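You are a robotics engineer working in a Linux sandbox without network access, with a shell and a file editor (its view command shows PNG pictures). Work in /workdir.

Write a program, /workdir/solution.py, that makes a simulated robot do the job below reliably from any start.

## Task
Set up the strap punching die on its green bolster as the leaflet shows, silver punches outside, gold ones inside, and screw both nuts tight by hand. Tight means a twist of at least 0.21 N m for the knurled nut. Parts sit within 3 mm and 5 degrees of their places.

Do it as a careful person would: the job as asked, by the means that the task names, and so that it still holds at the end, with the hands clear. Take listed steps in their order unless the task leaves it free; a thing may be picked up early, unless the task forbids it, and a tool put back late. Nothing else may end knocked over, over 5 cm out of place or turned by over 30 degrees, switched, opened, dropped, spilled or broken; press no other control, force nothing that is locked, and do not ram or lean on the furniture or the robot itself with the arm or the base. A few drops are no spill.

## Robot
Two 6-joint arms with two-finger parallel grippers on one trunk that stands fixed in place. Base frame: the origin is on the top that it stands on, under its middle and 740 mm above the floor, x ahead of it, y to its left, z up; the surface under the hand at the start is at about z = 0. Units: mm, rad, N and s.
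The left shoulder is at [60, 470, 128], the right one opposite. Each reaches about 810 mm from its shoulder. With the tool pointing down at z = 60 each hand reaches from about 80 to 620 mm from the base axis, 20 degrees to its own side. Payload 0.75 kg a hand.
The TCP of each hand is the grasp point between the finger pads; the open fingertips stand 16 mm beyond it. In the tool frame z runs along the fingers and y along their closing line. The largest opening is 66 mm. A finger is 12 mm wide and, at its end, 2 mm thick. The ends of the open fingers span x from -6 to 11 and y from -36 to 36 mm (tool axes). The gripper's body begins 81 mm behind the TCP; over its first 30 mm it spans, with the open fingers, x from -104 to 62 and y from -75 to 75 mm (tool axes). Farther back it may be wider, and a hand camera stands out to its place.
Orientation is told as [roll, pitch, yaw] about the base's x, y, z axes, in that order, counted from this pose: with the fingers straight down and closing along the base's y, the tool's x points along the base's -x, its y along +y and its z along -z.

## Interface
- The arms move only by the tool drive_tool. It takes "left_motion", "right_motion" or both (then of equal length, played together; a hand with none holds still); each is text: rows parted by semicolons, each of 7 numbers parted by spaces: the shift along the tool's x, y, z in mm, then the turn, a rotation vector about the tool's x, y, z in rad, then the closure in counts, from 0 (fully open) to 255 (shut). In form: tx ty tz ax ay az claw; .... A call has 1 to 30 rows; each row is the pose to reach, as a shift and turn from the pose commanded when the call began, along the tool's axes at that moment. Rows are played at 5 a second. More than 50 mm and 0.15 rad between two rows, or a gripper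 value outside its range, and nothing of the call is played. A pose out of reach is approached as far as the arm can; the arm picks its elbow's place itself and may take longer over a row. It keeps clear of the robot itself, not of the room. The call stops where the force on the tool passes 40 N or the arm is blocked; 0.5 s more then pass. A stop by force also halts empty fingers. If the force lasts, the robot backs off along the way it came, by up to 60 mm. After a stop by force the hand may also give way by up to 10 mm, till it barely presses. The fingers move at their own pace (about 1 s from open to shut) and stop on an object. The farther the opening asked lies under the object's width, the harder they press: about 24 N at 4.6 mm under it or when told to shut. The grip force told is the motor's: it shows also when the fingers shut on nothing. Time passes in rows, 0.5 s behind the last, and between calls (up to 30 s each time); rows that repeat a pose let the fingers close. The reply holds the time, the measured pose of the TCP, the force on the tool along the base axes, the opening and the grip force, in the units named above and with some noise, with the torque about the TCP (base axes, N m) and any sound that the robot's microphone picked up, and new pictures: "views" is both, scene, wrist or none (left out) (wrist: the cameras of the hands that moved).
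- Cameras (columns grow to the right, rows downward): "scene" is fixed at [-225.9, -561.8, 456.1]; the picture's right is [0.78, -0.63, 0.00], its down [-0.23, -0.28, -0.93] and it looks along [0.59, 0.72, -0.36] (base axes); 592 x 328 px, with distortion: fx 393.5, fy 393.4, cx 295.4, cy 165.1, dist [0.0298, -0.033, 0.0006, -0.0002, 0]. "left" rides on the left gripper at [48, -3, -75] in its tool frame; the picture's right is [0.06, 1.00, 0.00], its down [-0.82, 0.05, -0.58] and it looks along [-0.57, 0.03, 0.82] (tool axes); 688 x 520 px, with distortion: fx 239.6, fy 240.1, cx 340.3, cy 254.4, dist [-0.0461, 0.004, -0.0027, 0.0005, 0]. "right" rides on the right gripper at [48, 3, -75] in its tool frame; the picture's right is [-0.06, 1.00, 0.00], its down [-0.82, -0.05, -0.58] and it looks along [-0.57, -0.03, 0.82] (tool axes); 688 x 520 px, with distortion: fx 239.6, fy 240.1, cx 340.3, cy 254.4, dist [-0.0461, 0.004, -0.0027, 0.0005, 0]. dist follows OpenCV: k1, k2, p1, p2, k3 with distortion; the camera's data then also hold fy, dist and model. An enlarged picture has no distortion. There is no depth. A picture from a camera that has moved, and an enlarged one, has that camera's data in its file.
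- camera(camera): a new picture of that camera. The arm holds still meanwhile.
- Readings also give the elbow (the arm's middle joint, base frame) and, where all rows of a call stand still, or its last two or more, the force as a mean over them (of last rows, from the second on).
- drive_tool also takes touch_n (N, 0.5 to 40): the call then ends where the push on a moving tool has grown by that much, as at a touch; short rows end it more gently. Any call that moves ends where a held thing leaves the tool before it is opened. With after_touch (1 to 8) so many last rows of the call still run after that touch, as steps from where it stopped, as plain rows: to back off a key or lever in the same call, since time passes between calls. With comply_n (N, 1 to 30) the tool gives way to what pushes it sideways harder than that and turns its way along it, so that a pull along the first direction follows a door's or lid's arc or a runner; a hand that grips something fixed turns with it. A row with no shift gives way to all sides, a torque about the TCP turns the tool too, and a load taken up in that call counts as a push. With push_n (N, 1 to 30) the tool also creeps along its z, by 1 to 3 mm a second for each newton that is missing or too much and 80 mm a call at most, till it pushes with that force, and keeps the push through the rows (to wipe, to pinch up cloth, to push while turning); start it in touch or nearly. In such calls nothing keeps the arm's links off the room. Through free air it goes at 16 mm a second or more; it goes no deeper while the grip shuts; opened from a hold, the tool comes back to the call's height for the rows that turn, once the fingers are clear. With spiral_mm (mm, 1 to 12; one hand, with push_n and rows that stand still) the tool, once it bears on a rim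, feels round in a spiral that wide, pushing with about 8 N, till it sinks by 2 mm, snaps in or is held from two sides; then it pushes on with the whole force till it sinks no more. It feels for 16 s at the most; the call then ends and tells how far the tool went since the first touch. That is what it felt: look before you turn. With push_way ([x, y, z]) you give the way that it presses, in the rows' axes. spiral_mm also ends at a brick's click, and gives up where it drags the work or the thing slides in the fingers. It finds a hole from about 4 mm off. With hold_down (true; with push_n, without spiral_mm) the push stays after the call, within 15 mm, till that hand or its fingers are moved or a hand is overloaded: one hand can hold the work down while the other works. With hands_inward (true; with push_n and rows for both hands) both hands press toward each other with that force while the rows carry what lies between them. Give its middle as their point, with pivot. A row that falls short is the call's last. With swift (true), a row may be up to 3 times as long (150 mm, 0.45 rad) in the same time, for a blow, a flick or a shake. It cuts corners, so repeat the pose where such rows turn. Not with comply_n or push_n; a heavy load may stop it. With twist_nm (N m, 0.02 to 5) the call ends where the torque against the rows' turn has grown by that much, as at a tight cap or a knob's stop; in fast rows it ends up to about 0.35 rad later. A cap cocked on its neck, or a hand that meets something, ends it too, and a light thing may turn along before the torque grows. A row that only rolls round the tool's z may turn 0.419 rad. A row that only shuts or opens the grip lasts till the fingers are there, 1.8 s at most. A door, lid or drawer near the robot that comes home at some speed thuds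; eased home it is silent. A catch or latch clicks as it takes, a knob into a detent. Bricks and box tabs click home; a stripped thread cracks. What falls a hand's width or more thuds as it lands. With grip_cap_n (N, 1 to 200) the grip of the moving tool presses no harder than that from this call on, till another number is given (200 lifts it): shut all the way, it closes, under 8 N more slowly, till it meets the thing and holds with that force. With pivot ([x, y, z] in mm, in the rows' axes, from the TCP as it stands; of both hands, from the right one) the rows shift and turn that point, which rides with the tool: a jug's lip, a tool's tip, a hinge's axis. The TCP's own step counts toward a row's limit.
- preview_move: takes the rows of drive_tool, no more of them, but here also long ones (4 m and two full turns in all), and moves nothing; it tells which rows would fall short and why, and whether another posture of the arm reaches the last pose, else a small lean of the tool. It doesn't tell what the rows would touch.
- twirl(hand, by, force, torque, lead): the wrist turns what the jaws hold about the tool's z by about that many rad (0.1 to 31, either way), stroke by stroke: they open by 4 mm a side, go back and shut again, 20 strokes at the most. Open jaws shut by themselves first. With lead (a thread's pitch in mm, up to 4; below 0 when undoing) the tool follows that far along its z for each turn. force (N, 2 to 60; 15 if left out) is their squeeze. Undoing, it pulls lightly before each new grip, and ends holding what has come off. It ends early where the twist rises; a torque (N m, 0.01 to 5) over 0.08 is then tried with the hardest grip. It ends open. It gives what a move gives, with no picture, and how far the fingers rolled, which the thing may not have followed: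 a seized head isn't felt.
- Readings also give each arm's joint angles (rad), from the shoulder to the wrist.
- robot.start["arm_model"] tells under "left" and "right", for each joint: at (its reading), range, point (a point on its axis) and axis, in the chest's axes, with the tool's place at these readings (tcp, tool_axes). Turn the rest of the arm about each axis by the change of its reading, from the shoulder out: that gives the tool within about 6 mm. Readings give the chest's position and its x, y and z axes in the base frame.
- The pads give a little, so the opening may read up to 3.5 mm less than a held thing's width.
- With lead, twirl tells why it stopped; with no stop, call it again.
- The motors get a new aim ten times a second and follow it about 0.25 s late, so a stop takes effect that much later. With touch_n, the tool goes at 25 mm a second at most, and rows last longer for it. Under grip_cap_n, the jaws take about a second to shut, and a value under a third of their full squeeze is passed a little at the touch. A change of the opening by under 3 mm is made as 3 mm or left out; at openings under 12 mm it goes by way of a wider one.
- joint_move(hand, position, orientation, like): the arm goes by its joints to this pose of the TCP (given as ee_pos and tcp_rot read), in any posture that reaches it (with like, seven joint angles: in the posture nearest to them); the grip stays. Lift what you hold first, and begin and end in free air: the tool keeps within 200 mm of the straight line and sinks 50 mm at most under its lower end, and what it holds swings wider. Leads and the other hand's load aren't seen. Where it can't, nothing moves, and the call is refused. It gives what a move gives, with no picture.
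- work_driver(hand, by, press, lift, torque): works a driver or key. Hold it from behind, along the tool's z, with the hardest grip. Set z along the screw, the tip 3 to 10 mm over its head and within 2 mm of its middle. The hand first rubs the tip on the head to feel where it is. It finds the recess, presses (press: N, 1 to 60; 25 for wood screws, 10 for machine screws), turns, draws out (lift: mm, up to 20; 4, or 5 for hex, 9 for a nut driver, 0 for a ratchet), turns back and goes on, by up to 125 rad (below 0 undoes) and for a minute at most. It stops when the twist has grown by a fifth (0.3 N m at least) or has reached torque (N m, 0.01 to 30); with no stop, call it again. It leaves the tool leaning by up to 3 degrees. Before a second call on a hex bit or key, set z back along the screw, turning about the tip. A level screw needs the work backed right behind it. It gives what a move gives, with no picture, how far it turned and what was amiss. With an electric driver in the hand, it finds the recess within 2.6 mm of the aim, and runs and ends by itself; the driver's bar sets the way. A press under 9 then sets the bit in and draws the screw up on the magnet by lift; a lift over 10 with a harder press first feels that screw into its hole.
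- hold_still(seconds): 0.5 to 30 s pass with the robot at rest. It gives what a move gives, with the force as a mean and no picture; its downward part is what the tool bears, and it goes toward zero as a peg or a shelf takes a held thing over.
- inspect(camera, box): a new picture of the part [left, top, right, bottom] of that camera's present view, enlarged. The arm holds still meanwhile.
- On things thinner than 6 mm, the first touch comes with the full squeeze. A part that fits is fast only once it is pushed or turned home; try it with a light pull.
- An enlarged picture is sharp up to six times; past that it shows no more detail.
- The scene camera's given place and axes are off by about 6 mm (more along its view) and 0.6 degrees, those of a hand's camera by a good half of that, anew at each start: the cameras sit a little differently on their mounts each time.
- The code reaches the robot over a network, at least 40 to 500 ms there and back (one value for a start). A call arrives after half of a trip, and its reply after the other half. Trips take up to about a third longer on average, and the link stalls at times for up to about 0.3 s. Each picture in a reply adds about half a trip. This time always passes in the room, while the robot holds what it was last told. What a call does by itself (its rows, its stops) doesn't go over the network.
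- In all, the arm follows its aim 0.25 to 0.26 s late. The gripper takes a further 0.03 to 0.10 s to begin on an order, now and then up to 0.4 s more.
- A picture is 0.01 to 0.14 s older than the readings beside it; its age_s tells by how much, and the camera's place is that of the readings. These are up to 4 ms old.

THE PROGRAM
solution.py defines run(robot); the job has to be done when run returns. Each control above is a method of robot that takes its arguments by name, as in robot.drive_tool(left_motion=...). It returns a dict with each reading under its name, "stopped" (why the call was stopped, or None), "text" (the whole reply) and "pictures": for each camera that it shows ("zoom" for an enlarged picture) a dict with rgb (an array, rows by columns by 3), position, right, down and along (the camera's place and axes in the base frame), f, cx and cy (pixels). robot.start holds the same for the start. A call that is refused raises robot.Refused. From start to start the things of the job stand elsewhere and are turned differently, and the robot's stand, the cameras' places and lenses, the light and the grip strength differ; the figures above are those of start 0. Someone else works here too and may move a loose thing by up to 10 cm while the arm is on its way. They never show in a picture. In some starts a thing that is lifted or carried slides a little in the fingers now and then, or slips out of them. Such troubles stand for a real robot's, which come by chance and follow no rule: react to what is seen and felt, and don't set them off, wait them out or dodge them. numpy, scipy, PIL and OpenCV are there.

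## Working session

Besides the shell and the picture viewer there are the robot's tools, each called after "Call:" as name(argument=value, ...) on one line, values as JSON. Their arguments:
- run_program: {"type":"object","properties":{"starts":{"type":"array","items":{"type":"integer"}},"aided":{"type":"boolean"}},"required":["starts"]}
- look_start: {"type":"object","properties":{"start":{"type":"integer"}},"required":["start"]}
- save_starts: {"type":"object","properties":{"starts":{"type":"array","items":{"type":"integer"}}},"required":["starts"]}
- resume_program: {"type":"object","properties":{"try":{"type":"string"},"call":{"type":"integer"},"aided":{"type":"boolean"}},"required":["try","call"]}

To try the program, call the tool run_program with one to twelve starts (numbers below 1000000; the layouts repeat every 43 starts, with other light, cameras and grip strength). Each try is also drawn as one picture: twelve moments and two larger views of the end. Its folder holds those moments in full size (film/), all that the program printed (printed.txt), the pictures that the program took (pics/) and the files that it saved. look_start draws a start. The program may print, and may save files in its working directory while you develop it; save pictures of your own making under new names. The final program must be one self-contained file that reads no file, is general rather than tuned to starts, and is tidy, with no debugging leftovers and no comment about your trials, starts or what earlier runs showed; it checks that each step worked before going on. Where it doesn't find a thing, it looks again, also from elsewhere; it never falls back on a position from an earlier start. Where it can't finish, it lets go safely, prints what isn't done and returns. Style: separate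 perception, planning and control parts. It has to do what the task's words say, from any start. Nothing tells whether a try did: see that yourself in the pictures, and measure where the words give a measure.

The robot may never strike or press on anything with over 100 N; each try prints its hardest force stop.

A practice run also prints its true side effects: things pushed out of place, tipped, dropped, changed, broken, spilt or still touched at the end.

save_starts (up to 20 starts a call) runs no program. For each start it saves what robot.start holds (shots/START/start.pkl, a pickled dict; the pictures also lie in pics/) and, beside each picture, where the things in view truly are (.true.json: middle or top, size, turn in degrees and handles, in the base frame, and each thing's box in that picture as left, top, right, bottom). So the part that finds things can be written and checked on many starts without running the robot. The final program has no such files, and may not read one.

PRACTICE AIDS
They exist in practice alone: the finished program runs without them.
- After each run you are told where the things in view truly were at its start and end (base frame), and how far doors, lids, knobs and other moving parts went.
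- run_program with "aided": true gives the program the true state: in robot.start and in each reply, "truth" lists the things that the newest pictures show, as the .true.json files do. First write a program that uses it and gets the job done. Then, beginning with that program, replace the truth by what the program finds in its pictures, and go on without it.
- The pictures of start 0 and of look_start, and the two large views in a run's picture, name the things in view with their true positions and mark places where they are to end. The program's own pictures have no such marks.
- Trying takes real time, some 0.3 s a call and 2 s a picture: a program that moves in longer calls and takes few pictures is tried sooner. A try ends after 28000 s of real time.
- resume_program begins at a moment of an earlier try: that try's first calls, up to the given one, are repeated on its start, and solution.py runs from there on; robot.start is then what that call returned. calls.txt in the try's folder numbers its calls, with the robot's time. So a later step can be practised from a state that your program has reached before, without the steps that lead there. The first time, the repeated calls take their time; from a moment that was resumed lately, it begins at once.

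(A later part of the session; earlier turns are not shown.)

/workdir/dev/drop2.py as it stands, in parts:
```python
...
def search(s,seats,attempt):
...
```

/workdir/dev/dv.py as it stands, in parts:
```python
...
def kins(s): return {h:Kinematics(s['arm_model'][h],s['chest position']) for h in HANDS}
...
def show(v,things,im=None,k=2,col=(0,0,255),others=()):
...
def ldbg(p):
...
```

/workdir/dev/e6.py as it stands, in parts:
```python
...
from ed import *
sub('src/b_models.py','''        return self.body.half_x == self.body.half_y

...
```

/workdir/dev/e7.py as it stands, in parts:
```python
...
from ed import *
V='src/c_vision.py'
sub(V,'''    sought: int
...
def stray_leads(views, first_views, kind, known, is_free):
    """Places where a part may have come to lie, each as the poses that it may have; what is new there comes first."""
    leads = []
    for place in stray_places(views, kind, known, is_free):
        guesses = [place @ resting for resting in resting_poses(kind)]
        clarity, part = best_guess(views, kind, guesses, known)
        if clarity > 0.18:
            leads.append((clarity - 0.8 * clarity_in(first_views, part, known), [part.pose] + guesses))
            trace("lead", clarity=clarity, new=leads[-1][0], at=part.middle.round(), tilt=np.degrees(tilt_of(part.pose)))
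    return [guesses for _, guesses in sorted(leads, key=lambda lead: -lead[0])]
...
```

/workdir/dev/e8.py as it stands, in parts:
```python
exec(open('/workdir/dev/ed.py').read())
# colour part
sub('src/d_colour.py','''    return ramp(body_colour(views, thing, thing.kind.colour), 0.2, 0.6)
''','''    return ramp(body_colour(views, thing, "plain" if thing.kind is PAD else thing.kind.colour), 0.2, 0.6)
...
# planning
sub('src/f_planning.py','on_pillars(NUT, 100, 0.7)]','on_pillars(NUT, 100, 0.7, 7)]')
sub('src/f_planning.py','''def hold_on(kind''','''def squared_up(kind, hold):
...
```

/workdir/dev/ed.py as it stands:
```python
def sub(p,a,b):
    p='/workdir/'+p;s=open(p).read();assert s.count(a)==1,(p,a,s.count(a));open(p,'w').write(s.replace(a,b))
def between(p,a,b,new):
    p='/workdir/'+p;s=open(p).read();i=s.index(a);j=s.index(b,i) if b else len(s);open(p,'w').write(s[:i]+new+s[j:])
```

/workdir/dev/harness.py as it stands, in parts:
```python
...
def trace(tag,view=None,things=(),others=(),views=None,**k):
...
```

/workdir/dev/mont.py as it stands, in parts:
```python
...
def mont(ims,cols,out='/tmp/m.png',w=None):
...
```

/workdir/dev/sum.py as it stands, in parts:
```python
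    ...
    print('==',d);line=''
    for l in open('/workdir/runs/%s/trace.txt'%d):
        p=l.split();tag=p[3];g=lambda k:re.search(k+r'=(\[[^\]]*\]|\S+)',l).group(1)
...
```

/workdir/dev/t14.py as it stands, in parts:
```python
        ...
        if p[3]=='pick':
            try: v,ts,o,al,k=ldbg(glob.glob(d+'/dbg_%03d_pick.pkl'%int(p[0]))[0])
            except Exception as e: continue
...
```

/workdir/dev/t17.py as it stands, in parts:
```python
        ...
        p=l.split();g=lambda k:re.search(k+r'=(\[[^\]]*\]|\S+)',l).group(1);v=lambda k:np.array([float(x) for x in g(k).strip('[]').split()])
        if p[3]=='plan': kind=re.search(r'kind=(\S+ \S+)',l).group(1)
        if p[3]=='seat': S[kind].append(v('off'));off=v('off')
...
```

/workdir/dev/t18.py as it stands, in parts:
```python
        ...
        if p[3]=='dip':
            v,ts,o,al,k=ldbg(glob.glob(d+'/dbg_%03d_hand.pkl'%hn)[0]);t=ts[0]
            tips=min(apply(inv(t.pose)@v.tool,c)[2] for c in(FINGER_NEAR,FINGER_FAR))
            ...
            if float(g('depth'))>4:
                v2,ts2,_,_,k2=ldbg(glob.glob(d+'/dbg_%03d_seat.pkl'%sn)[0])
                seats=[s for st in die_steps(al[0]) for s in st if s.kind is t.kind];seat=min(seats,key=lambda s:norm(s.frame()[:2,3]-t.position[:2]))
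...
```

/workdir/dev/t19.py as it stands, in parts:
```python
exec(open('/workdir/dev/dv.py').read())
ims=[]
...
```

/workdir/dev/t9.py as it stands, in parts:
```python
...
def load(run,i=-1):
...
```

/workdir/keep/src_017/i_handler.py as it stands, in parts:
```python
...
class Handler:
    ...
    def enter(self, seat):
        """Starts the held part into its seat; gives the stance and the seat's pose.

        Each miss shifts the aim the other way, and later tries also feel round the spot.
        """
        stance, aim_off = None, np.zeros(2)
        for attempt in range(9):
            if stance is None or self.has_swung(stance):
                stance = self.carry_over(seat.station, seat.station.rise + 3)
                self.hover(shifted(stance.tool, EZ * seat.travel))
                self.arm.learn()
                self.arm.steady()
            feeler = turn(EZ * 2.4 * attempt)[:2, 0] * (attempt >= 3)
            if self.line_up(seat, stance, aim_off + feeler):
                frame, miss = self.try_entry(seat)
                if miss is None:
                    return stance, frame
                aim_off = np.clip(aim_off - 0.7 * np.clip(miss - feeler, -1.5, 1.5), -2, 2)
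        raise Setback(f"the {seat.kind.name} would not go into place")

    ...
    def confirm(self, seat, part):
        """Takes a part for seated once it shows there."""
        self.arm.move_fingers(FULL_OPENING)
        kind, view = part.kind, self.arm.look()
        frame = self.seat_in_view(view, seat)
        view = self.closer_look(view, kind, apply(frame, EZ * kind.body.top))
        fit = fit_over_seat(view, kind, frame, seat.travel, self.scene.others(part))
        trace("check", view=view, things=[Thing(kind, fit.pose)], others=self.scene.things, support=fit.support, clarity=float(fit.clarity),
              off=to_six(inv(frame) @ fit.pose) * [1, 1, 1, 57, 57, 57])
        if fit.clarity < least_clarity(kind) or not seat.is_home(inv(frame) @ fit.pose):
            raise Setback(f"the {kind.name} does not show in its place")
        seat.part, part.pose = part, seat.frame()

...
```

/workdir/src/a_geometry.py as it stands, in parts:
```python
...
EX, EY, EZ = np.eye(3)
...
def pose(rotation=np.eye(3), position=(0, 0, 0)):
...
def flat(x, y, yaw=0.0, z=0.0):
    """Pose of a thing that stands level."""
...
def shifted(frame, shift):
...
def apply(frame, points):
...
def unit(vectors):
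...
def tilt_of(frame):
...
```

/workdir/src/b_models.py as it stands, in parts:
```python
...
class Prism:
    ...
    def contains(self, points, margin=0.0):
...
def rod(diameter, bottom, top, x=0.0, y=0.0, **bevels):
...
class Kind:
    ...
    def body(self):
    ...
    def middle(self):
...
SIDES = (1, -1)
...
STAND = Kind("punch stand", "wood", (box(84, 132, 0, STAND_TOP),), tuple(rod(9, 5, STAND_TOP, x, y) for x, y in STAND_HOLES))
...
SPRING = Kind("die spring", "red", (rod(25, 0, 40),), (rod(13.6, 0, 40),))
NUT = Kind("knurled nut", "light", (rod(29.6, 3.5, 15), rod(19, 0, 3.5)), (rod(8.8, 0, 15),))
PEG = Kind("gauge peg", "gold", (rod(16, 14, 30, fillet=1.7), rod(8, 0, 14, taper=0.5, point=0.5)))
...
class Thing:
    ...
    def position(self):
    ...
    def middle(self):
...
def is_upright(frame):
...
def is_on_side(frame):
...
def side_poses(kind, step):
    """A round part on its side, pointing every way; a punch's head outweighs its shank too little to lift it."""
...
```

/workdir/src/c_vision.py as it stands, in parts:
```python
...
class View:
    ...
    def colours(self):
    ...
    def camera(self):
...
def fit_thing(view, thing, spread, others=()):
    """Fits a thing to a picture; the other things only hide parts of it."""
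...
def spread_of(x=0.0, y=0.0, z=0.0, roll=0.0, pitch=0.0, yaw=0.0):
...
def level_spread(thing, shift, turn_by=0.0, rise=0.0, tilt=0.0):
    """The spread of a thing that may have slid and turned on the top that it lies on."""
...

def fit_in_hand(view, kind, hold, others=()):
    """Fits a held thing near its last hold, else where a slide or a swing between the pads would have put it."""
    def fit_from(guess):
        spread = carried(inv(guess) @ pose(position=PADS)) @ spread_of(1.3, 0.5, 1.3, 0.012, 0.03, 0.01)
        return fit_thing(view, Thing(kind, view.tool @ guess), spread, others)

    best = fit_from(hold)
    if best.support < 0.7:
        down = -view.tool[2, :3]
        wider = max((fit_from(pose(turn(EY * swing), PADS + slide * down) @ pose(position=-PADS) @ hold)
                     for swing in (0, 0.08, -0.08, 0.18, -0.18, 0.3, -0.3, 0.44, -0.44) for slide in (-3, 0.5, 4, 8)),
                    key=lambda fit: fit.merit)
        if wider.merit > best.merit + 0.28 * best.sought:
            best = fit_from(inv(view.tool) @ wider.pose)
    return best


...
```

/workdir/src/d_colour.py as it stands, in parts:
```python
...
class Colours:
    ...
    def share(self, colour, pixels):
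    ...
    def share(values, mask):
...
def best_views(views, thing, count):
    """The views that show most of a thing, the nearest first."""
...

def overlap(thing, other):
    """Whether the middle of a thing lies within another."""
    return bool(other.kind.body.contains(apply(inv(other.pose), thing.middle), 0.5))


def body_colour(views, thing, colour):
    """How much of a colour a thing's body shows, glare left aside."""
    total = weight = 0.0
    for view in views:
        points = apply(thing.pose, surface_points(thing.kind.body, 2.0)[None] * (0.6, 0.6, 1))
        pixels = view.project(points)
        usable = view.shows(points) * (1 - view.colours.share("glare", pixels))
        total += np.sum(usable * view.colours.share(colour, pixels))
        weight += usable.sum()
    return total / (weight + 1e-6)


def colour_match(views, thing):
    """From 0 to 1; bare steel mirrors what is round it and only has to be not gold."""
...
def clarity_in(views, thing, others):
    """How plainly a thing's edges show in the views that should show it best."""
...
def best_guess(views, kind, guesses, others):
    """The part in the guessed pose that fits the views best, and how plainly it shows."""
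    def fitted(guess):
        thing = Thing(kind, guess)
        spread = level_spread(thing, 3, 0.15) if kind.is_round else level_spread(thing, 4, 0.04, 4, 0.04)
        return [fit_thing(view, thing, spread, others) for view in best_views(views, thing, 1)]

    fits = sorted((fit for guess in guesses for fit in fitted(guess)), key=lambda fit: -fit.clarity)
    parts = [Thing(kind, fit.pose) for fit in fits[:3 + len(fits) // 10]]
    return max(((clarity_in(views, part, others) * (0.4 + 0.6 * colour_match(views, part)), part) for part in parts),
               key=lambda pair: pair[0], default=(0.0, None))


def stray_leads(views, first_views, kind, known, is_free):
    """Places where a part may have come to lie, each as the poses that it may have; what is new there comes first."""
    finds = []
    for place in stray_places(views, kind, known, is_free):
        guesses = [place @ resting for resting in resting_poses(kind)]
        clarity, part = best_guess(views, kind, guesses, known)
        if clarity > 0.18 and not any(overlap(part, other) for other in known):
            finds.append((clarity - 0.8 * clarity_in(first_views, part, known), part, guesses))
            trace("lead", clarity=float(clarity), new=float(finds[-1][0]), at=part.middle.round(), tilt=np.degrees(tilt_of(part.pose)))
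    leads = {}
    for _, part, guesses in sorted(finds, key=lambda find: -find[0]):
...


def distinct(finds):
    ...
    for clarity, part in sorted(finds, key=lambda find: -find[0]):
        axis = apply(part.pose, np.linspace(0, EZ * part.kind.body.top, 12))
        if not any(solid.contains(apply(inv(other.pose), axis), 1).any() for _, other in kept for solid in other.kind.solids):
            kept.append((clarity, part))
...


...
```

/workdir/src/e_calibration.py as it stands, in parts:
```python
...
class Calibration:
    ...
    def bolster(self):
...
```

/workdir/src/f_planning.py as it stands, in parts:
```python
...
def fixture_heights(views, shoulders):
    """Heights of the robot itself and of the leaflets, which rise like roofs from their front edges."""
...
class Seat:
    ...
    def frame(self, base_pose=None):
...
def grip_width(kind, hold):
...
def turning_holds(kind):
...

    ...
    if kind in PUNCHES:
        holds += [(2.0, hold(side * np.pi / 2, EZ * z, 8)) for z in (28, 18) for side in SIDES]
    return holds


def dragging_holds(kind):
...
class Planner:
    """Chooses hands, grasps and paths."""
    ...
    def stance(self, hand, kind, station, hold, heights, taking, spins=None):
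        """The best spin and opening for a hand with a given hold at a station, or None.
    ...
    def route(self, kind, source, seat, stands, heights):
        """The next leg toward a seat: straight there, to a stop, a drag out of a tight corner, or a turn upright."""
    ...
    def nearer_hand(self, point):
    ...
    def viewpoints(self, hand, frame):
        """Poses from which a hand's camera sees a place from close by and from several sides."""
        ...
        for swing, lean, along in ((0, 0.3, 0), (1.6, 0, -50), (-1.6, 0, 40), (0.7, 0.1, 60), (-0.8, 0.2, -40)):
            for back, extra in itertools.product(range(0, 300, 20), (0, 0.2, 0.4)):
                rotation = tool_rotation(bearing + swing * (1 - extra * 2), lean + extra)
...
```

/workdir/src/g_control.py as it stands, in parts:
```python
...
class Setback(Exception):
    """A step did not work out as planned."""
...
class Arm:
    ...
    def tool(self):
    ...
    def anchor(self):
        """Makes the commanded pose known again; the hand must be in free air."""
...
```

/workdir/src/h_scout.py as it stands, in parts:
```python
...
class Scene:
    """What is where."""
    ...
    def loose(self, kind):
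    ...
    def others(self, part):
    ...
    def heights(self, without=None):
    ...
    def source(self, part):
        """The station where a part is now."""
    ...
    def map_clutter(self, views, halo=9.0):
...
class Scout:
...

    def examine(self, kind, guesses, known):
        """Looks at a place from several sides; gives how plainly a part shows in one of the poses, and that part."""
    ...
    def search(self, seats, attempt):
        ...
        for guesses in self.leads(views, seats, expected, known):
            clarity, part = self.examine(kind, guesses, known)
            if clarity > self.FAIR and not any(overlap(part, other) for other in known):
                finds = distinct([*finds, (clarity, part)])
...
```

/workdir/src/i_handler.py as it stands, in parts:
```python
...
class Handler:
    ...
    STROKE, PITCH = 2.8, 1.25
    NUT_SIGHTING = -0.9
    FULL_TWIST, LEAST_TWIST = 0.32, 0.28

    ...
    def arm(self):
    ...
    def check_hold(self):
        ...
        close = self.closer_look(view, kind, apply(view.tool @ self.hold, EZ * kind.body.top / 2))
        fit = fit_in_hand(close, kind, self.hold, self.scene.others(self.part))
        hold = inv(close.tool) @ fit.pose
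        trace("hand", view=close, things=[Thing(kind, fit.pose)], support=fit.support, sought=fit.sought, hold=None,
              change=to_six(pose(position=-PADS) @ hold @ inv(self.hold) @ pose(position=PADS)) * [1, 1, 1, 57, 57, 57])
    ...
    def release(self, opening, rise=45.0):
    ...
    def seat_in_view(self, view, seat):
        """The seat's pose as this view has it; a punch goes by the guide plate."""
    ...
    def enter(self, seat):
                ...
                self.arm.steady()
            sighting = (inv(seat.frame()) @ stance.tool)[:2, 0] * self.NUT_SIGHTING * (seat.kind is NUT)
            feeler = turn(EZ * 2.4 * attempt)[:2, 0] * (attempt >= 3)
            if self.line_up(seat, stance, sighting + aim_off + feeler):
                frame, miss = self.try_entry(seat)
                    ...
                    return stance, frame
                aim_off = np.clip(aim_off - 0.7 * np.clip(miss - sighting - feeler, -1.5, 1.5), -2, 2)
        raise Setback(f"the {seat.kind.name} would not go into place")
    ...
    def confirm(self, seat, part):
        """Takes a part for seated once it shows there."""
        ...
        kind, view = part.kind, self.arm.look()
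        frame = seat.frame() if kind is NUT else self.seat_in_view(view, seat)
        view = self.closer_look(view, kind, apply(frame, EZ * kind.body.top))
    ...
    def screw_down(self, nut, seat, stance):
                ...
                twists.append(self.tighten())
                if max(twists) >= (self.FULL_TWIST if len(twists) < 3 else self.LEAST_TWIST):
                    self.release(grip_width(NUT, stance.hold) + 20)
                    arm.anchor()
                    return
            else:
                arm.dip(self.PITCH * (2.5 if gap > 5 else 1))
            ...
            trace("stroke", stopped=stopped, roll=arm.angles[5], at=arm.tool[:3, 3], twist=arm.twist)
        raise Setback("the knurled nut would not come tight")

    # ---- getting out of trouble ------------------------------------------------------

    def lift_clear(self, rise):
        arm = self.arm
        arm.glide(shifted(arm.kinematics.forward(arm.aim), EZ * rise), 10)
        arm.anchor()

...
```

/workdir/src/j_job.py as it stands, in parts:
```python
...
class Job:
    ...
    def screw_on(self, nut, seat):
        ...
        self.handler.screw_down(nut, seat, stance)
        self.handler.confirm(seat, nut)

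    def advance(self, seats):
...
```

```bash
cd /workdir && cat > /tmp/a.py <<'E'
exec(open('/workdir/dev/dv.py').read())
import collections
R=collections.defaultdict(list);V=[]
for d in sorted(glob.glob('runs/01[78]_start*')):
    L=open(d+'/trace.txt').read().split('\n')
    for i,l in enumerate(L):
        if ' grip ' in l:
            n=int(L[i-1].split()[0]);v,ts,o,al,k=ldbg(glob.glob(d+'/dbg_%03d_pick.pkl'%n)[0]);t=ts[0]
            me=min((x for x in al if x.kind is t.kind),key=lambda x:norm(x.position-t.position))
            if tilt_of(t.pose)>0.05: continue
            R[t.kind.name].append(k['moved'][2])
            if ' hand ' in L[i+1]: R[t.kind.name+' hand'].append(ldbg(glob.glob(d+'/dbg_%03d_hand.pkl'%(n+2))[0])[4]['change'][:3])
            if t.kind is NUT and abs(me.position[2])<1: V.append((v,t,[x for x in o if norm(x.position-t.position)>8]))
for k,a in R.items(): print(k,len(a),np.median(a,0).round(2),np.std(a,0).round(2))
for name,solids,holes in [('29.6',NUT.solids,NUT.holes)]+[(str((D,c,h)),(rod(D,3.5,15,chamfer=c),rod(19,0,3.5)),(rod(h,0,15),)) for D,c,h in((29.2,0,8.8),(28.8,0,8.8),(28.8,0,8.4),(28.8,0,9.2),(28.4,0,8.8),(30,0.6,8.8),(30,1,8.8),(29.6,0.5,8.8))]:
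    K=replace(NUT,solids=solids,holes=holes);out=[]
    for v,t,o in V:
        f=fit_thing(v,Thing(K,flat(*t.position[:2])),spread_of(2,2,3),o);out.append((f.pose[2,3],f.support,f.clarity))
    print(name,np.median(out,0).round(2),np.std(out,0).round(2))
E
python3 /tmp/a.py; grep -h -A8 '"knurled nut"' shots/0/pics/000_scene.true.json | head -20 | tr -d '\n '
```

```text
cutting pad 18 -0.49 0.6
cutting pad hand 17 [-0.14 -0.09 -0.13] [0.5  0.25 0.29]
gauge peg 28 -0.61 0.72
gauge peg hand 28 [ 0.35  0.21 -1.1 ] [0.39 0.27 0.32]
spacer bush 24 0.24 0.6
spacer bush hand 24 [-0.1   0.03 -0.75] [0.38 0.3  0.57]
guide plate 14 0.39 0.71
guide plate hand 14 [ 0.16  0.03 -0.11] [0.32 0.39 0.35]
gold punch 26 0.17 0.64
gold punch hand 23 [-0.11  0.18 -0.01] [0.31 0.23 2.8 ]
silver punch 23 0.76 0.47
silver punch hand 23 [-0.3   0.2   0.51] [0.33 0.28 0.76]
die spring 25 -0.5 0.57
die spring hand 24 [-0.06  0.23 -0.58] [0.46 0.31 0.36]
striker bar 10 -0.27 0.81
striker bar hand 10 [-1.17 -0.06 -0.02] [0.4  0.3  0.25]
knurled nut 23 0.09 0.59
knurled nut hand 23 [-0.58 -0.04  0.81] [0.53 0.27 0.65]
29.6 [0.12 0.85 0.49] [0.6  0.08 0.06]
(29.2, 0, 8.8) [1.2  0.84 0.48] [0.61 0.09 0.07]
(28.8, 0, 8.8) [2.21 0.81 0.45] [0.62 0.11 0.08]
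(28.8, 0, 8.4) [2.34 0.86 0.49] [0.63 0.07 0.06]
(28.8, 0, 9.2) [2.17 0.58 0.3 ] [0.63 0.06 0.05]
(28.4, 0, 8.8) [3.18 0.73 0.4 ] [0.7  0.1  0.08]
(30, 0.6, 8.8) [0.78 0.6  0.33] [1.11 0.11 0.08]
(30, 1, 8.8) [0.41 0.55 0.32] [2.69 0.06 0.04]
(29.6, 0.5, 8.8) [1.3  0.6  0.34] [0.93 0.1  0.08]
{"time_s":0.0,"things":[{"name":"cuttingpad","centre":[279.0,254.0,6.0],"size":[130.0,40.0,12.0],"yaw":-6.0,"tilt":0,"foot_top_z":[0.0,12.0],"box":[223,185,273,206]},{"name":"guideplate","centre":[452.0,91.0,6.0],"size":[208.0,40.0,12.0],"yaw":-90.0,"tilt":0,"foot_top_z":[0.0,12.0],"box":[308,181,375,216]},{"name":"strikerbar","centre":[157.0,-14.0,5.0],"size":[208.0,30.0,10.0],"yaw":83.0,"tilt":0,"foot_top_z":[0.0,10.0],"box":[242,231,307,292]},{"name":"wideholepunch","centre":[425.0,-124.0,34.0],"size":[14.0,14.0,57.0],"yaw":-74.0,"tilt":0,"foot_top_z":[5.0,62.0],"box":[401,211,408,221]},{"name":"fineholepunch","centre":[438.0,-166.0,34.0],"size":[14.0,14.0,57.0],"yaw":-74.0,"tilt":0,"foot_top_z":[5.0,62.0],"box":[421,217,429,227]},{"name":"fineholepunch","centre":[377.0,-138.0,34.0],"size":[14.0,14.0,57.0],"yaw":-74.0,"tilt":0,"foot_top_z":[5.0,62.0],"box":[392,221,400,231]},{"name":"wideholepunch","centre":[402.0,-223.0,34.0],"size":[14.0,14.0,57.0],"yaw":-74.0,"tilt":0,"foot_top_z":[5.0,62.0],"box":[436,233,445,245]},{"name":"gaugepeg","centre":[390.0,-180.0,45.0],"size":[16.0,16.0,30.0],"yaw":-74.0,"tilt":0,"foot_top_z":[30.0,60.0],"box":[412,227,422,239]},{"name":"spacerbush","centre":[171.0,392.0,8.0],"size":[24.0,24.0,16.0],"yaw":171.0,"tilt":0,"foot_top_z":[0.0,16.0],"box":[183,183,193,192]},{"name":"diespring","centre":[387.0,191.0,20.0],"size":[25.0,25.0,40.0],"yaw":164.0,"tilt":0,"foot_top_z":[0.0,40.0],"box":[291,178,301,191]},{"name":"gaugepeg","centre":[450.0,-209.0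,45.0],"size":[16.0,16.0,30.0],"yaw":-74.0,"tilt":0,"foot_top_z":[30.0,60.0],"box":[442,223,451,234]},{"name":"spacerbush","centre":[417.0,315.0,8.0],"size":[24.0,24.0,16.0],"yaw":66.0,"tilt":0,"foot_top_z":[0.0,16.0],"box":[273,170,282,178]},{"name":"diespring","centre":[396.0,48.0,20.0],"size":[25.0,25.0,40.0],"yaw":-104.0,"tilt":0,"foot_top_z":[0.0,40.0],"box":[331,195,342,212]},{"name":"knurlednut","centre":[293.0,-239.0,8.0],"size":[30.0,30.0,15.0],"yaw":-160.0,"tilt":0,"foot_top_z":[0.0,15.0],"box":[402,278,420,294]},{"name":"knurlednut","centre":[181.0,-176.0,8.0],"size":[30.0,30.0,15.0],"yaw":2.0,"tilt":0,"foot_top_z":[0.0,15.0],"box":[330,286,348,302]},{"name":"punchstand","centre":[414.0,-173.0,22.0],"size":[132.0,84.0,44.0],"yaw":-74.0,"tilt":0,"foot_top_z":[0.0,44.0],"box":[380,214,460,271]}]}
```

```bash
cd /workdir && cat > /tmp/a.py <<'E'
exec(open('/workdir/dev/dv.py').read())
import re
V=[]
for d in sorted(glob.glob('runs/01[78]_start*')):
    L=open(d+'/trace.txt').read().split('\n');kind=None
    for i,l in enumerate(L):
        if ' plan ' in l: kind=re.search(r'kind=(\S+ \S+)',l).group(1)
        if ' dip ' in l and kind=='knurled nut':
            n=int(l.split()[0]);dep=float(re.search(r'depth=(\S+)',l).group(1))
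            v,ts,o,al,k=ldbg(glob.glob(d+'/dbg_%03d_hand.pkl'%(n-2))[0]);_,bs,*_=ldbg(glob.glob(d+'/dbg_%03d_seat.pkl'%(n-1))[0])
            fr=min((bs[0].pose@flat(0,s*88,0,100) for s in SIDES),key=lambda q:norm(q[:3,3]-ts[0].position))
            nom=min((al[0].pose@flat(0,s*88,0,100) for s in SIDES),key=lambda q:norm(q[:3,3]-ts[0].position))
            V.append((d[5:8]+d[14:],n,dep,v,ts[0],fr,nom))
pickle.dump(V,open('/tmp/nutv.pkl','wb')) if 0 else 0
def ax(v): x=unit(v.tool[:3,0]*(1,1,0));return np.array([x,np.cross(-EZ,x),EZ])
for r,n,dep,v,t,fr,nom in V:
    if dep>2.6: print(r,n,v.hand[0],'lean %2.0f'%np.degrees(np.arccos(-v.tool[2,2])),'w',v.opening,'d %.1f'%dep,(ax(v)@(t.position-fr[:3,3]))[:2].round(1),'nominal',(ax(v)@(t.position-nom[:3,3]))[:2].round(1),'hold',(inv(v.tool)@t.pose)[:3,3].round(1))
for D,c,h in((29.6,0,8.8),(29.6,0,8.4),(29.6,0,0),(29.2,0,8.4),(29.0,0,8.4),(28.7,0,8.4)):
    K=replace(NUT,solids=(rod(D,3.5,15,chamfer=c),rod(19,0,3.5)),holes=(rod(h,0,15),) if h else ());a=[];b=[]
    for r,n,dep,v,t,fr,nom in V:
        if dep<1.5: continue
        f=fit_in_hand(v,K,inv(v.tool)@t.pose);f=fit_in_hand(v,K,inv(v.tool)@f.pose);o=ax(v)@(f.pose[:3,3]-fr[:3,3])
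        (a if dep>2.6 else b).append((*o,f.support))
    print(D,c,h,'in',np.mean(a,0).round(2)[[0,1,3]],np.std(a,0).round(2)[:2],'rest z',np.mean(b,0).round(2)[2],np.std(b,0).round(2)[2])
E
python3 /tmp/a.py
```

```text
0170 285 r lean  2 w 28.3 d 8.3 [-1.4  0. ] nominal [-2.2  0. ] hold [-3.5  0.2 19. ]
0170 377 l lean 23 w 28.3 d 3.0 [0.2 0. ] nominal [-0.5  0.3] hold [ 8.  -0.4 28.7]
0172 324 r lean  2 w 29.0 d 7.7 [-1.1  0.1] nominal [-2.2  0.4] hold [-2.4  0.1 19.3]
0172 446 l lean 13 w 29.0 d 7.1 [-0.2  0.3] nominal [-1.1  0.7] hold [-4.5  0.7 26.6]
0176 312 r lean  2 w 28.5 d 6.7 [-1.5 -0.3] nominal [-1.8  0.1] hold [-2.9 -0.3 21.3]
0176 614 r lean 10 w 28.9 d 8.3 [-1.7 -0.5] nominal [-2.5 -0.3] hold [ 1.1  0.1 21.7]
0177 286 r lean  2 w 29.0 d 3.7 [-1.1 -0.1] nominal [-1.4 -0.4] hold [-0.6  0.  21. ]
0177 357 r lean 22 w 29.0 d 2.8 [-2.2  0.1] nominal [-2.2  0.3] hold [ 2.2  0.2 23.7]
0178 326 r lean  2 w 28.3 d 4.5 [-0.6 -0.1] nominal [-0.1  0.2] hold [-1.1  0.2 23.5]
0178 406 r lean 14 w 28.0 d 7.1 [-0.5 -0.2] nominal [-0.9 -0.1] hold [-4.2  0.8 19.6]
0179 616 r lean  3 w 28.5 d 8.3 [-1.5 -0.2] nominal [-1.6 -0.1] hold [-3.1 -0.4 20.8]
0179 695 r lean  1 w 28.5 d 5.8 [-0.9 -0.2] nominal [-1.4 -0.5] hold [-1.6 -0.4 21.9]
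01816 630 r lean 10 w 28.2 d 4.3 [-1.5 -0.2] nominal [-1.1  0. ] hold [ 1.6 -0.3 24.1]
01817 404 r lean  1 w 28.5 d 4.5 [-0.5  0. ] nominal [-1.2  0.2] hold [-2.1  0.1 20.2]
01817 458 r lean 22 w 28.9 d 8.2 [-2.8 -0.5] nominal [-3.1  0.1] hold [ 1.6 -0.1 23.3]
01820 611 r lean  1 w 28.9 d 3.2 [-1.2  0.3] nominal [-1.8 -0. ] hold [-1.  -0.  22.3]
01820 696 l lean  2 w 28.2 d 8.6 [-1.5  0.2] nominal [-2.   0.2] hold [-1.  -0.3 22.2]
01822 424 r lean  2 w 28.9 d 6.8 [-0.5 -0.2] nominal [-1.2 -0.2] hold [-0.8 -0.2 20.9]
01822 639 l lean  2 w 28.2 d 4.3 [-2.   0.1] nominal [-2.7  0.4] hold [-2.1  0.3 21.8]
29.6 0 8.8 in [-1.27 -0.06  0.94] [0.77 0.21] rest z 12.48 0.24
29.6 0 8.4 in [-1.15 -0.06  0.94] [0.71 0.2 ] rest z 12.69 0.22
29.6 0 0 in [-1.18 -0.06  0.93] [0.75 0.21] rest z 12.62 0.24
29.2 0 8.4 in [-0.64 -0.04  0.94] [0.68 0.19] rest z 13.4 0.36
29.0 0 8.4 in [-0.39 -0.03  0.94] [0.68 0.18] rest z 13.75 0.46
28.7 0 8.4 in [-0.03 -0.02  0.94] [0.63 0.18] rest z 14.27 0.61
```

```bash
cd /workdir && python3 - <<'E'
s=open('/tmp/a.py').read();s=s[:s.index('for r,n,dep,v,t,fr,nom in V:\n    if dep>2.6')]
s+='''
def ray(v,p,s): e=v.camera[:3,3];top=apply(p,EZ*15);return shifted(p,(e-top)*s)
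for s in (0.015,0.02,0.025):
    a=[];b=[]
    for r,n,dep,v,t,fr,nom in V:
        if dep>=1.5: (a if dep>2.6 else b).append(ax(v)@(ray(v,t.pose,s)[:3,3]-fr[:3,3]))
    print('ray',s,np.mean(a,0).round(2)[:2],np.std(a,0).round(2)[:2],np.mean(b,0)[2].round(2),np.std(b,0)[2].round(2))
for D,c,h in((29.0,0,8.4),(28.8,0,8.4),(28.8,0,8.8),(28.6,0,8.4)):
    K=replace(NUT,solids=(rod(D,3.5,15,chamfer=c),rod(19,0,3.5)),holes=(rod(h,0,15),) if h else ());a=[];b=[]
    for r,n,dep,v,t,fr,nom in V:
        if dep<1.5: continue
        p=ray(v,t.pose,0.02)
        for _ in range(3): f=fit_in_hand(v,K,inv(v.tool)@p);p=f.pose
        o=ax(v)@(f.pose[:3,3]-fr[:3,3]);(a if dep>2.6 else b).append((*o,f.support,f.clarity))
    print(D,c,h,'in',np.mean(a,0).round(2)[[0,1,3,4]],np.std(a,0).round(2)[:2],'rest z',np.mean(b,0).round(2)[2],np.std(b,0).round(2)[2])
'''
open('/tmp/b.py','w').write(s)
E
python3 /tmp/b.py
```

```text
ray 0.015 [-0.44 -0.05] [0.66 0.21] 13.51 0.37
ray 0.02 [-0.19 -0.04] [0.65 0.2 ] 13.85 0.42
ray 0.025 [ 0.06 -0.03] [0.64 0.2 ] 14.2 0.48
29.0 0 8.4 in [-0.36 -0.03  0.94  0.54] [0.68 0.18] rest z 13.8 0.45
28.8 0 8.4 in [-0.11 -0.02  0.94  0.54] [0.67 0.17] rest z 14.17 0.54
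28.8 0 8.8 in [-0.22 -0.02  0.88  0.5 ] [0.69 0.18] rest z 13.99 0.58
28.6 0 8.4 in [ 0.13 -0.01  0.93  0.54] [0.64 0.17] rest z 14.52 0.64
```

```bash
cd /workdir && python3 - <<'E'
s=open('/tmp/a.py').read();s=s[:s.index('for r,n,dep,v,t,fr,nom in V:\n    if dep>2.6')]
s+='''
X=[];Y=[];Z=[]
for r,n,dep,v,t,fr,nom in V:
    sg=ax(v)@(apply(t.pose,EZ*15)-v.camera[:3,3]);tn=sg[0]/-sg[2];o=ax(v)@(t.position-fr[:3,3])
    if dep>2.6: X.append(tn);Y.append(o[0])
    elif dep>1.5: Z.append((r,round(tn,2),*o.round(1)))
X=np.array(X);Y=np.array(Y);p=np.polyfit(X,Y,1);print(p,np.std(Y-np.polyval(p,X)),X@Y/(X@X),np.std(Y-X*(X@Y)/(X@X)));print(np.c_[X,Y,Y-X*2.3][np.argsort(X)].T.round(1))
for z in Z: print(z[0],z[1],'res %.1f %.1f z %.1f'%(z[2]-2.3*z[1],z[3],z[4]),end=' | ')
'''
open('/tmp/b.py','w').write(s)
E
python3 /tmp/b.py
```

```text
[ 1.16 -0.4 ] 0.6347700156369994 1.6662726224354603 0.6510705865592513
[[-1.3 -1.3 -1.2 -0.9 -0.9 -0.6 -0.6 -0.6 -0.6 -0.6 -0.6 -0.6 -0.6 -0.6 -0.6 -0.5 -0.5 -0.3 -0.3]
 [-2.8 -2.2  0.2 -1.7 -1.5 -1.4 -0.9 -1.5 -0.5 -2.  -0.6 -1.5 -1.1 -0.5 -1.5 -1.2 -1.1 -0.5 -0.2]
 [ 0.3  0.7  2.9  0.3  0.5  0.   0.4 -0.1  0.8 -0.7  0.7 -0.3  0.1  0.7 -0.2  0.   0.1  0.2  0.4]]
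0170 -0.6 res 1.5 -0.2 z 13.0 | 0170 -0.6 res 1.4 -0.2 z 12.9 | 0170 -0.6 res 1.0 0.2 z 12.2 | 0172 -0.57 res 0.9 0.4 z 12.7 | 0176 -0.91 res 2.0 0.3 z 12.7 | 0176 -0.91 res 2.2 0.4 z 12.7 | 0176 -0.9 res 1.7 0.4 z 12.7 | 0176 -0.91 res 1.9 -0.7 z 12.6 | 0176 -0.9 res 1.9 -0.7 z 12.6 | 0176 -0.89 res 2.1 -0.2 z 12.7 | 0177 -1.27 res 2.9 -0.5 z 12.6 | 0179 -0.59 res 1.2 0.2 z 12.6 | 0179 -0.59 res 0.9 0.2 z 12.6 | 0179 -0.59 res 2.1 -0.7 z 12.5 | 0179 -0.58 res 1.9 -0.7 z 12.6 | 0179 -0.58 res 1.8 -0.0 z 12.4 | 0179 -0.58 res 1.7 -0.0 z 12.4 | 0179 -0.57 res 0.9 0.5 z 12.5 | 01817 -1.35 res 1.7 0.2 z 12.3 | 01820 -0.57 res 0.6 0.1 z 12.2 | 01822 -1.34 res 2.7 0.1 z 12.7 | 01822 -1.34 res 2.0 0.3 z 12.3 | 01822 -1.37 res 2.0 -0.3 z 12.6 | 01822 -1.37 res 2.5 -0.2 z 12.0 | 01822 -1.32 res 2.8 0.1 z 12.4 | 01822 -1.33 res 1.8 0.2 z 12.3 | 01822 -1.32 res 3.2 -1.2 z 12.4 | 01822 -1.33 res 1.6 -0.8 z 12.1 | 01822 -1.32 res 3.6 1.2 z 12.5 | 01822 -1.32 res 3.6 1.2 z 12.6 | 01822 -1.32 res 3.7 -1.6 z 12.4 | 01822 -1.33 res 2.6 -1.2 z 12.2 | 01822 -1.32 res 1.5 1.0 z 12.3 | 01822 -1.32 res 3.1 -0.1 z 12.1 | 01822 -1.3 res 1.4 -1.0 z 12.0 | 
```

```bash
cd /workdir && cat > /tmp/e.py <<'E'
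exec(open('/workdir/dev/ed.py').read())
sub('src/i_handler.py','''            sighting = (inv(seat.frame()) @ stance.tool)[:2, 0] * self.NUT_SIGHTING * (seat.kind is NUT)
''','')
sub('src/i_handler.py','sighting + aim_off + feeler','aim_off + feeler')
sub('src/i_handler.py','miss - sighting - feeler','miss - feeler')
sub('src/i_handler.py','    NUT_SIGHTING = -0.9\n','')
sub('src/c_vision.py','''def fit_in_hand(view, kind, hold, others=()):''','''def sighting_error(view, kind, hold):
    """In the tool's frame, how far from its true place a held part shows: a nut seems 2 mm lower along the line of sight."""
    sight = apply(hold, EZ * kind.body.top) - view.mount[:3, 3]
    return 2 * sight / -(sight @ hold[:3, 2]) if kind is NUT and is_upright(view.tool @ hold) else np.zeros(3)


def fit_in_hand(view, kind, hold, others=()):''')
sub('src/i_handler.py','''        fit = fit_in_hand(close, kind, self.hold, self.scene.others(self.part))
        hold = inv(close.tool) @ fit.pose
''','''        error = sighting_error(close, kind, self.hold)
        fit = fit_in_hand(close, kind, shifted(self.hold, error), self.scene.others(self.part))
        hold = shifted(inv(close.tool) @ fit.pose, -error)
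''')
sub('src/b_models.py','(rod(8.8, 0, 15),))','(rod(8.6, 0, 15),))')
# nut: checked while it is screwed down
sub('src/i_handler.py','frame = seat.frame() if kind is NUT else self.seat_in_view(view, seat)','frame = self.seat_in_view(view, seat)')
sub('src/i_handler.py','''                if max(twists) >= (self.FULL_TWIST if len(twists) < 3 else self.LEAST_TWIST):
                    self.release(grip_width(NUT, stance.hold) + 20)
                    arm.anchor()
                    return
''','''                if max(twists) >= (self.FULL_TWIST if len(twists) < 3 else self.LEAST_TWIST):
                    break
''')
sub('src/i_handler.py','''        raise Setback("the knurled nut would not come tight")
''','''        else:
            raise Setback("the knurled nut would not come tight")
        self.release(grip_width(NUT, stance.hold) + 20)
        arm.anchor()
        if gap > 3.5:
            raise Setback("the knurled nut has jammed above its place")
        seat.part, nut.pose = nut, seat.frame()
''')
sub('src/j_job.py','''        self.handler.confirm(seat, nut)
''','')
# colour under glare
sub('src/d_colour.py','(1 - view.colours.share("glare", pixels))','(1 - 0.99 * view.colours.share("glare", pixels))')
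# viewpoints also near the shoulder, and the survey as a stand-in
sub('src/f_planning.py','itertools.product(range(0, 300, 20), (0, 0.2, 0.4))','itertools.product([*range(0, 300, 20), *range(-20, -260, -20)], (0, 0.2, 0.4))')
sub('src/h_scout.py','def examine(self, kind, guesses, known):','def examine(self, kind, guesses, known, survey):')
sub('src/h_scout.py','best_guess(views, kind, guesses, known)','best_guess(views or survey, kind, guesses, known)')
sub('src/h_scout.py','self.examine(kind, guesses, known)','self.examine(kind, guesses, known, views)')
sub('src/h_scout.py','if clarity > self.FAIR and','if clarity > max(self.FAIR - 0.03 * attempt, 0.3) and')
# peg by its shank
sub('src/f_planning.py','''for z in (28, 18) for side in SIDES]
''','''for z in (28, 18) for side in SIDES]
    if kind is PEG:
        holds += [(3.0, hold(side * lean, EZ * 6, 8)) for lean in np.radians([90, 115]) for side in SIDES]
''')
E
python3 /tmp/e.py; cat > /tmp/a.py <<'E'
exec(open('/workdir/dev/dv.py').read())
s=pickle.load(open(glob.glob('shots/*/start.pkl')[0],'rb'));K=kins(s);P=Planner(K)
for x in range(40,560,60): print(x,[len(P.viewpoints(P.nearer_hand(np.array([x,y,0])),pose(position=(x,y,-12)))) for y in range(-560,561,70)])
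d='runs/018_start19';fs=sorted(glob.glob(d+'/dbg_*_survey.pkl'));v0,_,d0=ldbg(fs[0]);vs,al,dd=ldbg(fs[3])
ex=[ldbg(f) for f in sorted(glob.glob(d+'/dbg_*_exam.pkl')) if 170<int(f.split('_')[-2])<202];part=max(ex,key=lambda e:e[4]['clarity'])[1][0]
sc=Scene();sc.bolster.pose=al[0].pose;sc.fixtures=fixture_heights(v0,[k.shoulder for k in K.values()]);sc.things=al+[part];sc.map_clutter(vs);print(part.pose.round(2),[(t.kind.name,t.position.round()) for t in al if norm(t.position-part.position)<130])
seat=[s for s in sc.seats if s.kind is PEG][0]
for i in range(4):
    leg=P.route(PEG,sc.source(part),seat,sc.loose(STAND),sc.heights(part))
    if leg.take is None: print('none');break
    print('%s c%.1f lean %d>%d to %s tilt %d%s'%(leg.take.hand[0],leg.cost,np.degrees(np.arccos(-leg.take.tool[2,2])),np.degrees(np.arccos(-leg.leave.tool[2,2])),leg.end.pose[:3,3].round(),np.degrees(tilt_of(leg.end.pose)),' seat' if leg.end.seat else ''))
    if leg.end.seat is seat: break
    part.pose=leg.end.pose
ims=[show(e[0],e[1],col=(255,0,255)) for e in ex if e[4]['clarity']>0.3]
d='runs/018_start21';ex=[ldbg(f) for f in sorted(glob.glob(d+'/dbg_*_exam.pkl')) if 346<int(f.split('_')[-2])<375]
ims+=[show(e[0],e[1],col=(255,0,255)) for e in ex if e[4]['clarity']>0.2]
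mont(ims,3,w=500)
E
rm -f /tmp/m.png; python3 /tmp/a.py
```

```text
40 [0, 2, 2, 2, 4, 5, 5, 5, 5, 5, 5, 5, 4, 3, 2, 3, 0]
100 [1, 2, 3, 3, 5, 5, 5, 5, 5, 5, 5, 5, 5, 3, 3, 1, 0]
160 [2, 4, 5, 4, 5, 5, 5, 5, 5, 5, 5, 5, 5, 4, 5, 4, 1]
220 [2, 5, 5, 5, 5, 5, 5, 5, 5, 5, 5, 5, 5, 5, 5, 5, 1]
280 [4, 5, 5, 5, 5, 5, 5, 5, 5, 5, 5, 5, 5, 5, 5, 5, 3]
340 [4, 5, 5, 5, 5, 5, 5, 5, 5, 5, 5, 5, 5, 5, 5, 5, 3]
400 [4, 5, 5, 5, 5, 5, 5, 5, 5, 5, 5, 5, 5, 5, 5, 5, 3]
460 [4, 5, 5, 5, 5, 5, 5, 5, 5, 5, 5, 5, 5, 5, 5, 5, 3]
520 [4, 5, 5, 5, 5, 5, 5, 5, 5, 5, 5, 5, 5, 5, 5, 5, 3]
[[  -0.53    0.      0.85  318.28]
 [  -0.85   -0.     -0.53 -236.21]
 [   0.     -1.      0.      8.  ]
 [   0.      0.      0.      1.  ]] [('punch stand', array([ 288., -272.,    0.])), ('silver punch', array([ 277., -321.,    5.])), ('gold punch', array([ 251., -237.,    5.])), ('gold punch', array([ 312., -264.,    5.])), ('silver punch', array([ 299., -222.,    5.])), ('striker bar', array([ 423., -219.,    0.]))]
none
```

View /tmp/m.png

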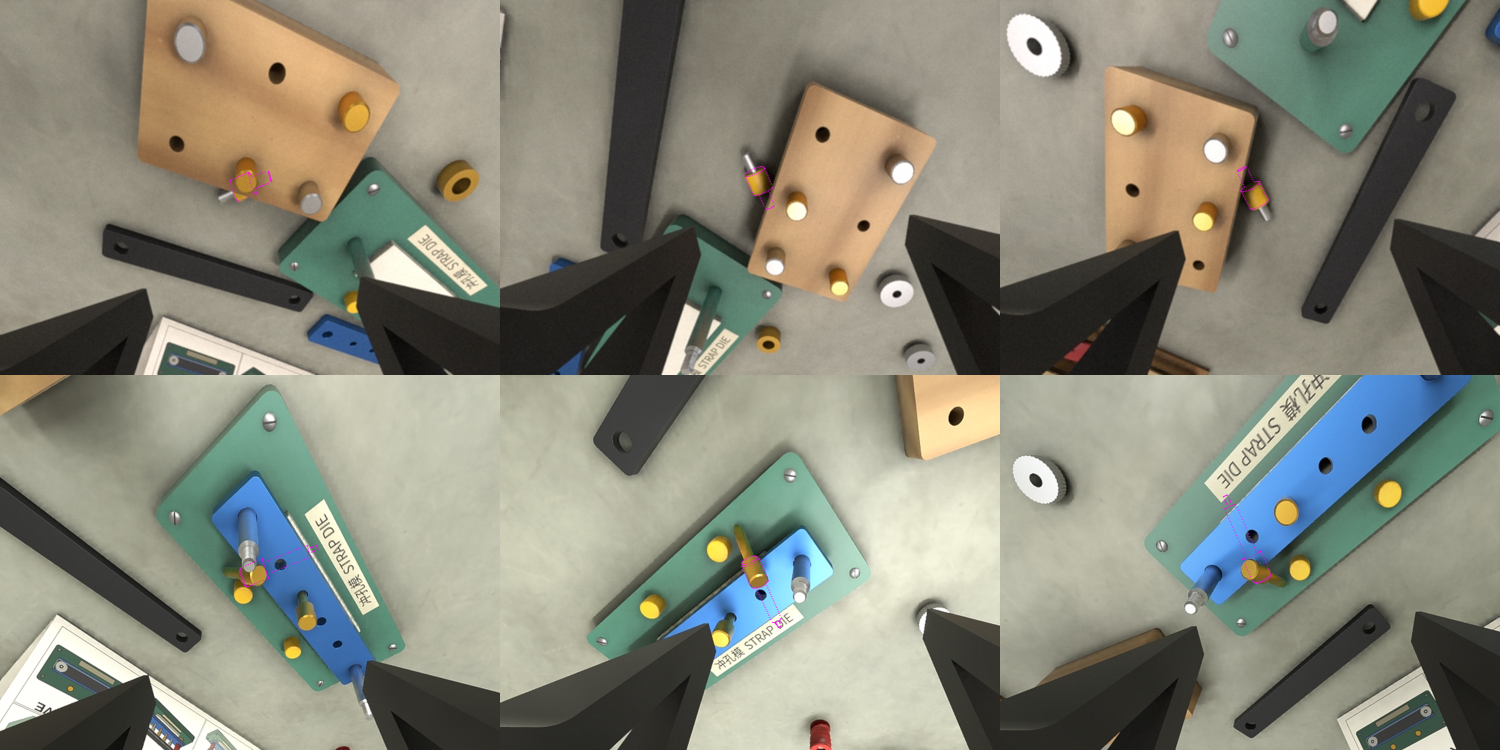

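```bash
cd /workdir && cat > /tmp/e.py <<'E'
exec(open('/workdir/dev/ed.py').read())
between('src/d_colour.py','def overlap(thing, other):','def body_colour','''def axis_points(thing):
    return apply(thing.pose, np.linspace(0, EZ * thing.kind.body.top, 12))


def overlap(thing, other):
    """Whether the middle of a thing, or any of its axis if it lies on its side, is within another."""
    points = axis_points(thing)[1:-1] if is_on_side(thing.pose) else thing.middle
    return bool(other.kind.body.contains(apply(inv(other.pose), points), 0.5).any())


''')
sub('src/d_colour.py','''        axis = apply(part.pose, np.linspace(0, EZ * part.kind.body.top, 12))
''','''        axis = axis_points(part)
''')
sub('src/d_colour.py','''    parts = [Thing(kind, fit.pose) for fit in fits[:3 + len(fits) // 10]]
    return max(((clarity_in(views, part, others) * (0.4 + 0.6 * colour_match(views, part)), part) for part in parts),
               key=lambda pair: pair[0], default=(0.0, None))''','''    parts = [Thing(kind, fit.pose) for fit in fits]
    parts = [part for part in parts if not any(overlap(part, other) for other in others)][:3 + len(fits) // 10]
    return max(((clarity_in(views, part, others) * (0.4 + 0.6 * colour_match(views, part)), part) for part in parts),
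               key=lambda pair: pair[0], default=(0.0, None))''')
sub('src/d_colour.py','if clarity > 0.18 and not any(overlap(part, other) for other in known):','if clarity > 0.18:')
sub('src/h_scout.py',' and not any(overlap(part, other) for other in known):',':')
E
python3 /tmp/e.py; cat > /tmp/a.py <<'E'
exec(open('/workdir/dev/dv.py').read())
s=pickle.load(open(glob.glob('shots/*/start.pkl')[0],'rb'));K=kins(s);P=Planner(K)
d='runs/018_start19';fs=sorted(glob.glob(d+'/dbg_*_survey.pkl'));v0,_,d0=ldbg(fs[0]);vs,al,dd=ldbg(fs[3])
ex=[ldbg(f) for f in sorted(glob.glob(d+'/dbg_*_exam.pkl')) if 170<int(f.split('_')[-2])<202];ex=[e for e in ex if e[4]['clarity']>0.3]
sc=Scene();sc.bolster.pose=al[0].pose;sc.fixtures=fixture_heights(v0,[k.shoulder for k in K.values()]);sc.things=al
L=stray_leads(vs,v0,PEG,al,sc.is_free);print([Thing(PEG,g[0]).middle.round() for g in L])
c,part=best_guess([e[0] for e in ex],PEG,L[0],al);print(c,part.pose.round(2))
ims=[show(e[0],[part],col=(255,0,255),others=al) for e in ex]
sc.things=al+[part];sc.map_clutter(vs)
seat=[s for s in sc.seats if s.kind is PEG][0]
for i in range(4):
    leg=P.route(PEG,sc.source(part),seat,sc.loose(STAND),sc.heights(part))
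    if leg.take is None: print('none');break
    print('%s c%.1f lean %d>%d to %s tilt %d%s'%(leg.take.hand[0],leg.cost,np.degrees(np.arccos(-leg.take.tool[2,2])),np.degrees(np.arccos(-leg.leave.tool[2,2])),leg.end.pose[:3,3].round(),np.degrees(tilt_of(leg.end.pose)),' seat' if leg.end.seat else ''))
    if leg.end.seat is seat: break
    part.pose=leg.end.pose
E
python3 /tmp/a.py
```

```text
[array([ 354., -100.,   44.]), array([ 335., -246.,    8.]), array([ 235., -117.,   22.]), array([ 310., -267.,   66.])]
0.3354294002056122 [[   1.      0.      0.    354.18]
 [   0.      1.      0.   -100.22]
 [   0.      0.      1.     22.  ]
 [   0.      0.      0.      1.  ]]
r c0.6 lean 0>0 to [355. -20.   8.] tilt 0 seat
```

```bash
cd /workdir && cat > /tmp/e.py <<'E'
exec(open('/workdir/dev/ed.py').read())
between('src/d_colour.py','def overlap(thing, other):','def body_colour','''def overlap(thing, other):
    """Whether another's body holds a thing's middle, or any of the axis of a pin or of a thing on its side."""
    is_pin = thing.kind.has_shank
    local = apply(inv(other.pose), axis_points(thing)[1:-1] if is_pin or is_on_side(thing.pose) else thing.middle)
    in_hole = is_pin & np.any([hole.contains(local, 0.5) for hole in other.kind.holes], 0)
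    return bool(np.any(other.kind.body.contains(local, 0.5) & ~in_hole))


''')
E
python3 /tmp/e.py; python3 /tmp/a.py
```

```text
[array([ 335., -246.,    8.]), array([ 235., -117.,   22.]), array([271., 200.,   8.])]
0.3371086120605469 [[   0.89    0.      0.46  329.07]
 [  -0.46    0.      0.89 -266.32]
 [  -0.     -1.      0.      8.  ]
 [   0.      0.      0.      1.  ]]
none
```

```bash
cd /workdir && cat > /tmp/b.py <<'E'
exec(open('/workdir/dev/dv.py').read())
d='runs/018_start19';fs=sorted(glob.glob(d+'/dbg_*_survey.pkl'));v0,_,d0=ldbg(fs[0]);vs,al,dd=ldbg(fs[3])
ex=[ldbg(f) for f in sorted(glob.glob(d+'/dbg_*_exam.pkl')) if 170<int(f.split('_')[-2])<202];V=[e[0] for e in ex if e[4]['clarity']>0.3]
for g in side_poses(PEG,np.pi/8):
    t=Thing(PEG,flat(336,-247)@g);fs=[fit_thing(v,t,level_spread(t,3,0.15),al) for v in V];bv=best_views(V,t,1)[0];f=fs[V.index(bv)];p=Thing(PEG,f.pose)
    print(g[:2,2].round(2),V.index(bv),['%.2f/%d'%(f.clarity,f.sought) for f in fs],p.middle.round(),f.pose[:2,2].round(2),'%.2f'%clarity_in(V,p,al),any(overlap(p,o) for o in al))
E
python3 /tmp/b.py
```

```text
[0. 1.] 2 ['0.30/17', '0.20/82', '0.26/83'] [ 339. -247.    8.] [0.29 0.96] 0.24 False
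[-0.38  0.92] 2 ['0.21/38', '0.14/83', '0.23/84'] [ 334. -249.    8.] [-0.3   0.96] 0.27 False
[-0.71  0.71] 2 ['0.27/26', '0.25/96', '0.23/87'] [ 337. -248.    8.] [-0.92  0.39] 0.28 False
[-0.92  0.38] 2 ['0.24/38', '0.24/97', '0.34/87'] [ 336. -247.    8.] [-0.92  0.39] 0.28 False
[-1.  0.] 1 ['0.23/27', '0.19/97', '0.22/87'] [ 337. -248.    8.] [-0.95  0.31] 0.27 False
[-0.92 -0.38] 1 ['0.09/35', '0.26/75', '0.21/74'] [ 333. -248.    8.] [-0.95 -0.3 ] 0.21 False
[-0.71 -0.71] 1 ['0.21/36', '0.23/81', '0.16/97'] [ 334. -248.    8.] [-0.57 -0.82] 0.18 False
[-0.38 -0.92] 1 ['0.19/31', '0.21/78', '0.18/97'] [ 334. -249.    8.] [-0.42 -0.91] 0.21 False
[-0. -1.] 1 ['0.21/17', '0.17/85', '0.17/97'] [ 335. -249.    8.] [-0.15 -0.99] 0.18 False
[ 0.38 -0.92] 1 ['0.31/14', '0.18/78', '0.21/97'] [ 332. -248.    8.] [ 0.45 -0.89] 0.12 False
[ 0.71 -0.71] 1 ['0.39/17', '0.35/72', '0.37/68'] [ 337. -248.    8.] [ 0.85 -0.52] 0.39 True
[ 0.92 -0.38] 1 ['0.39/15', '0.34/70', '0.37/69'] [ 337. -248.    8.] [ 0.91 -0.41] 0.35 True
[ 1. -0.] 1 ['0.00/0', '0.26/62', '0.18/67'] [ 334. -247.    8.] [ 0.94 -0.35] 0.32 True
[0.92 0.38] 1 ['0.22/14', '0.28/52', '0.25/52'] [ 334. -247.    8.] [0.95 0.32] 0.15 True
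[0.71 0.71] 2 ['0.30/13', '0.39/60', '0.25/71'] [ 337. -249.    8.] [0.54 0.84] 0.29 True
[0.38 0.92] 2 ['0.39/15', '0.29/57', '0.27/78'] [ 339. -247.    8.] [0.45 0.89] 0.33 False
```

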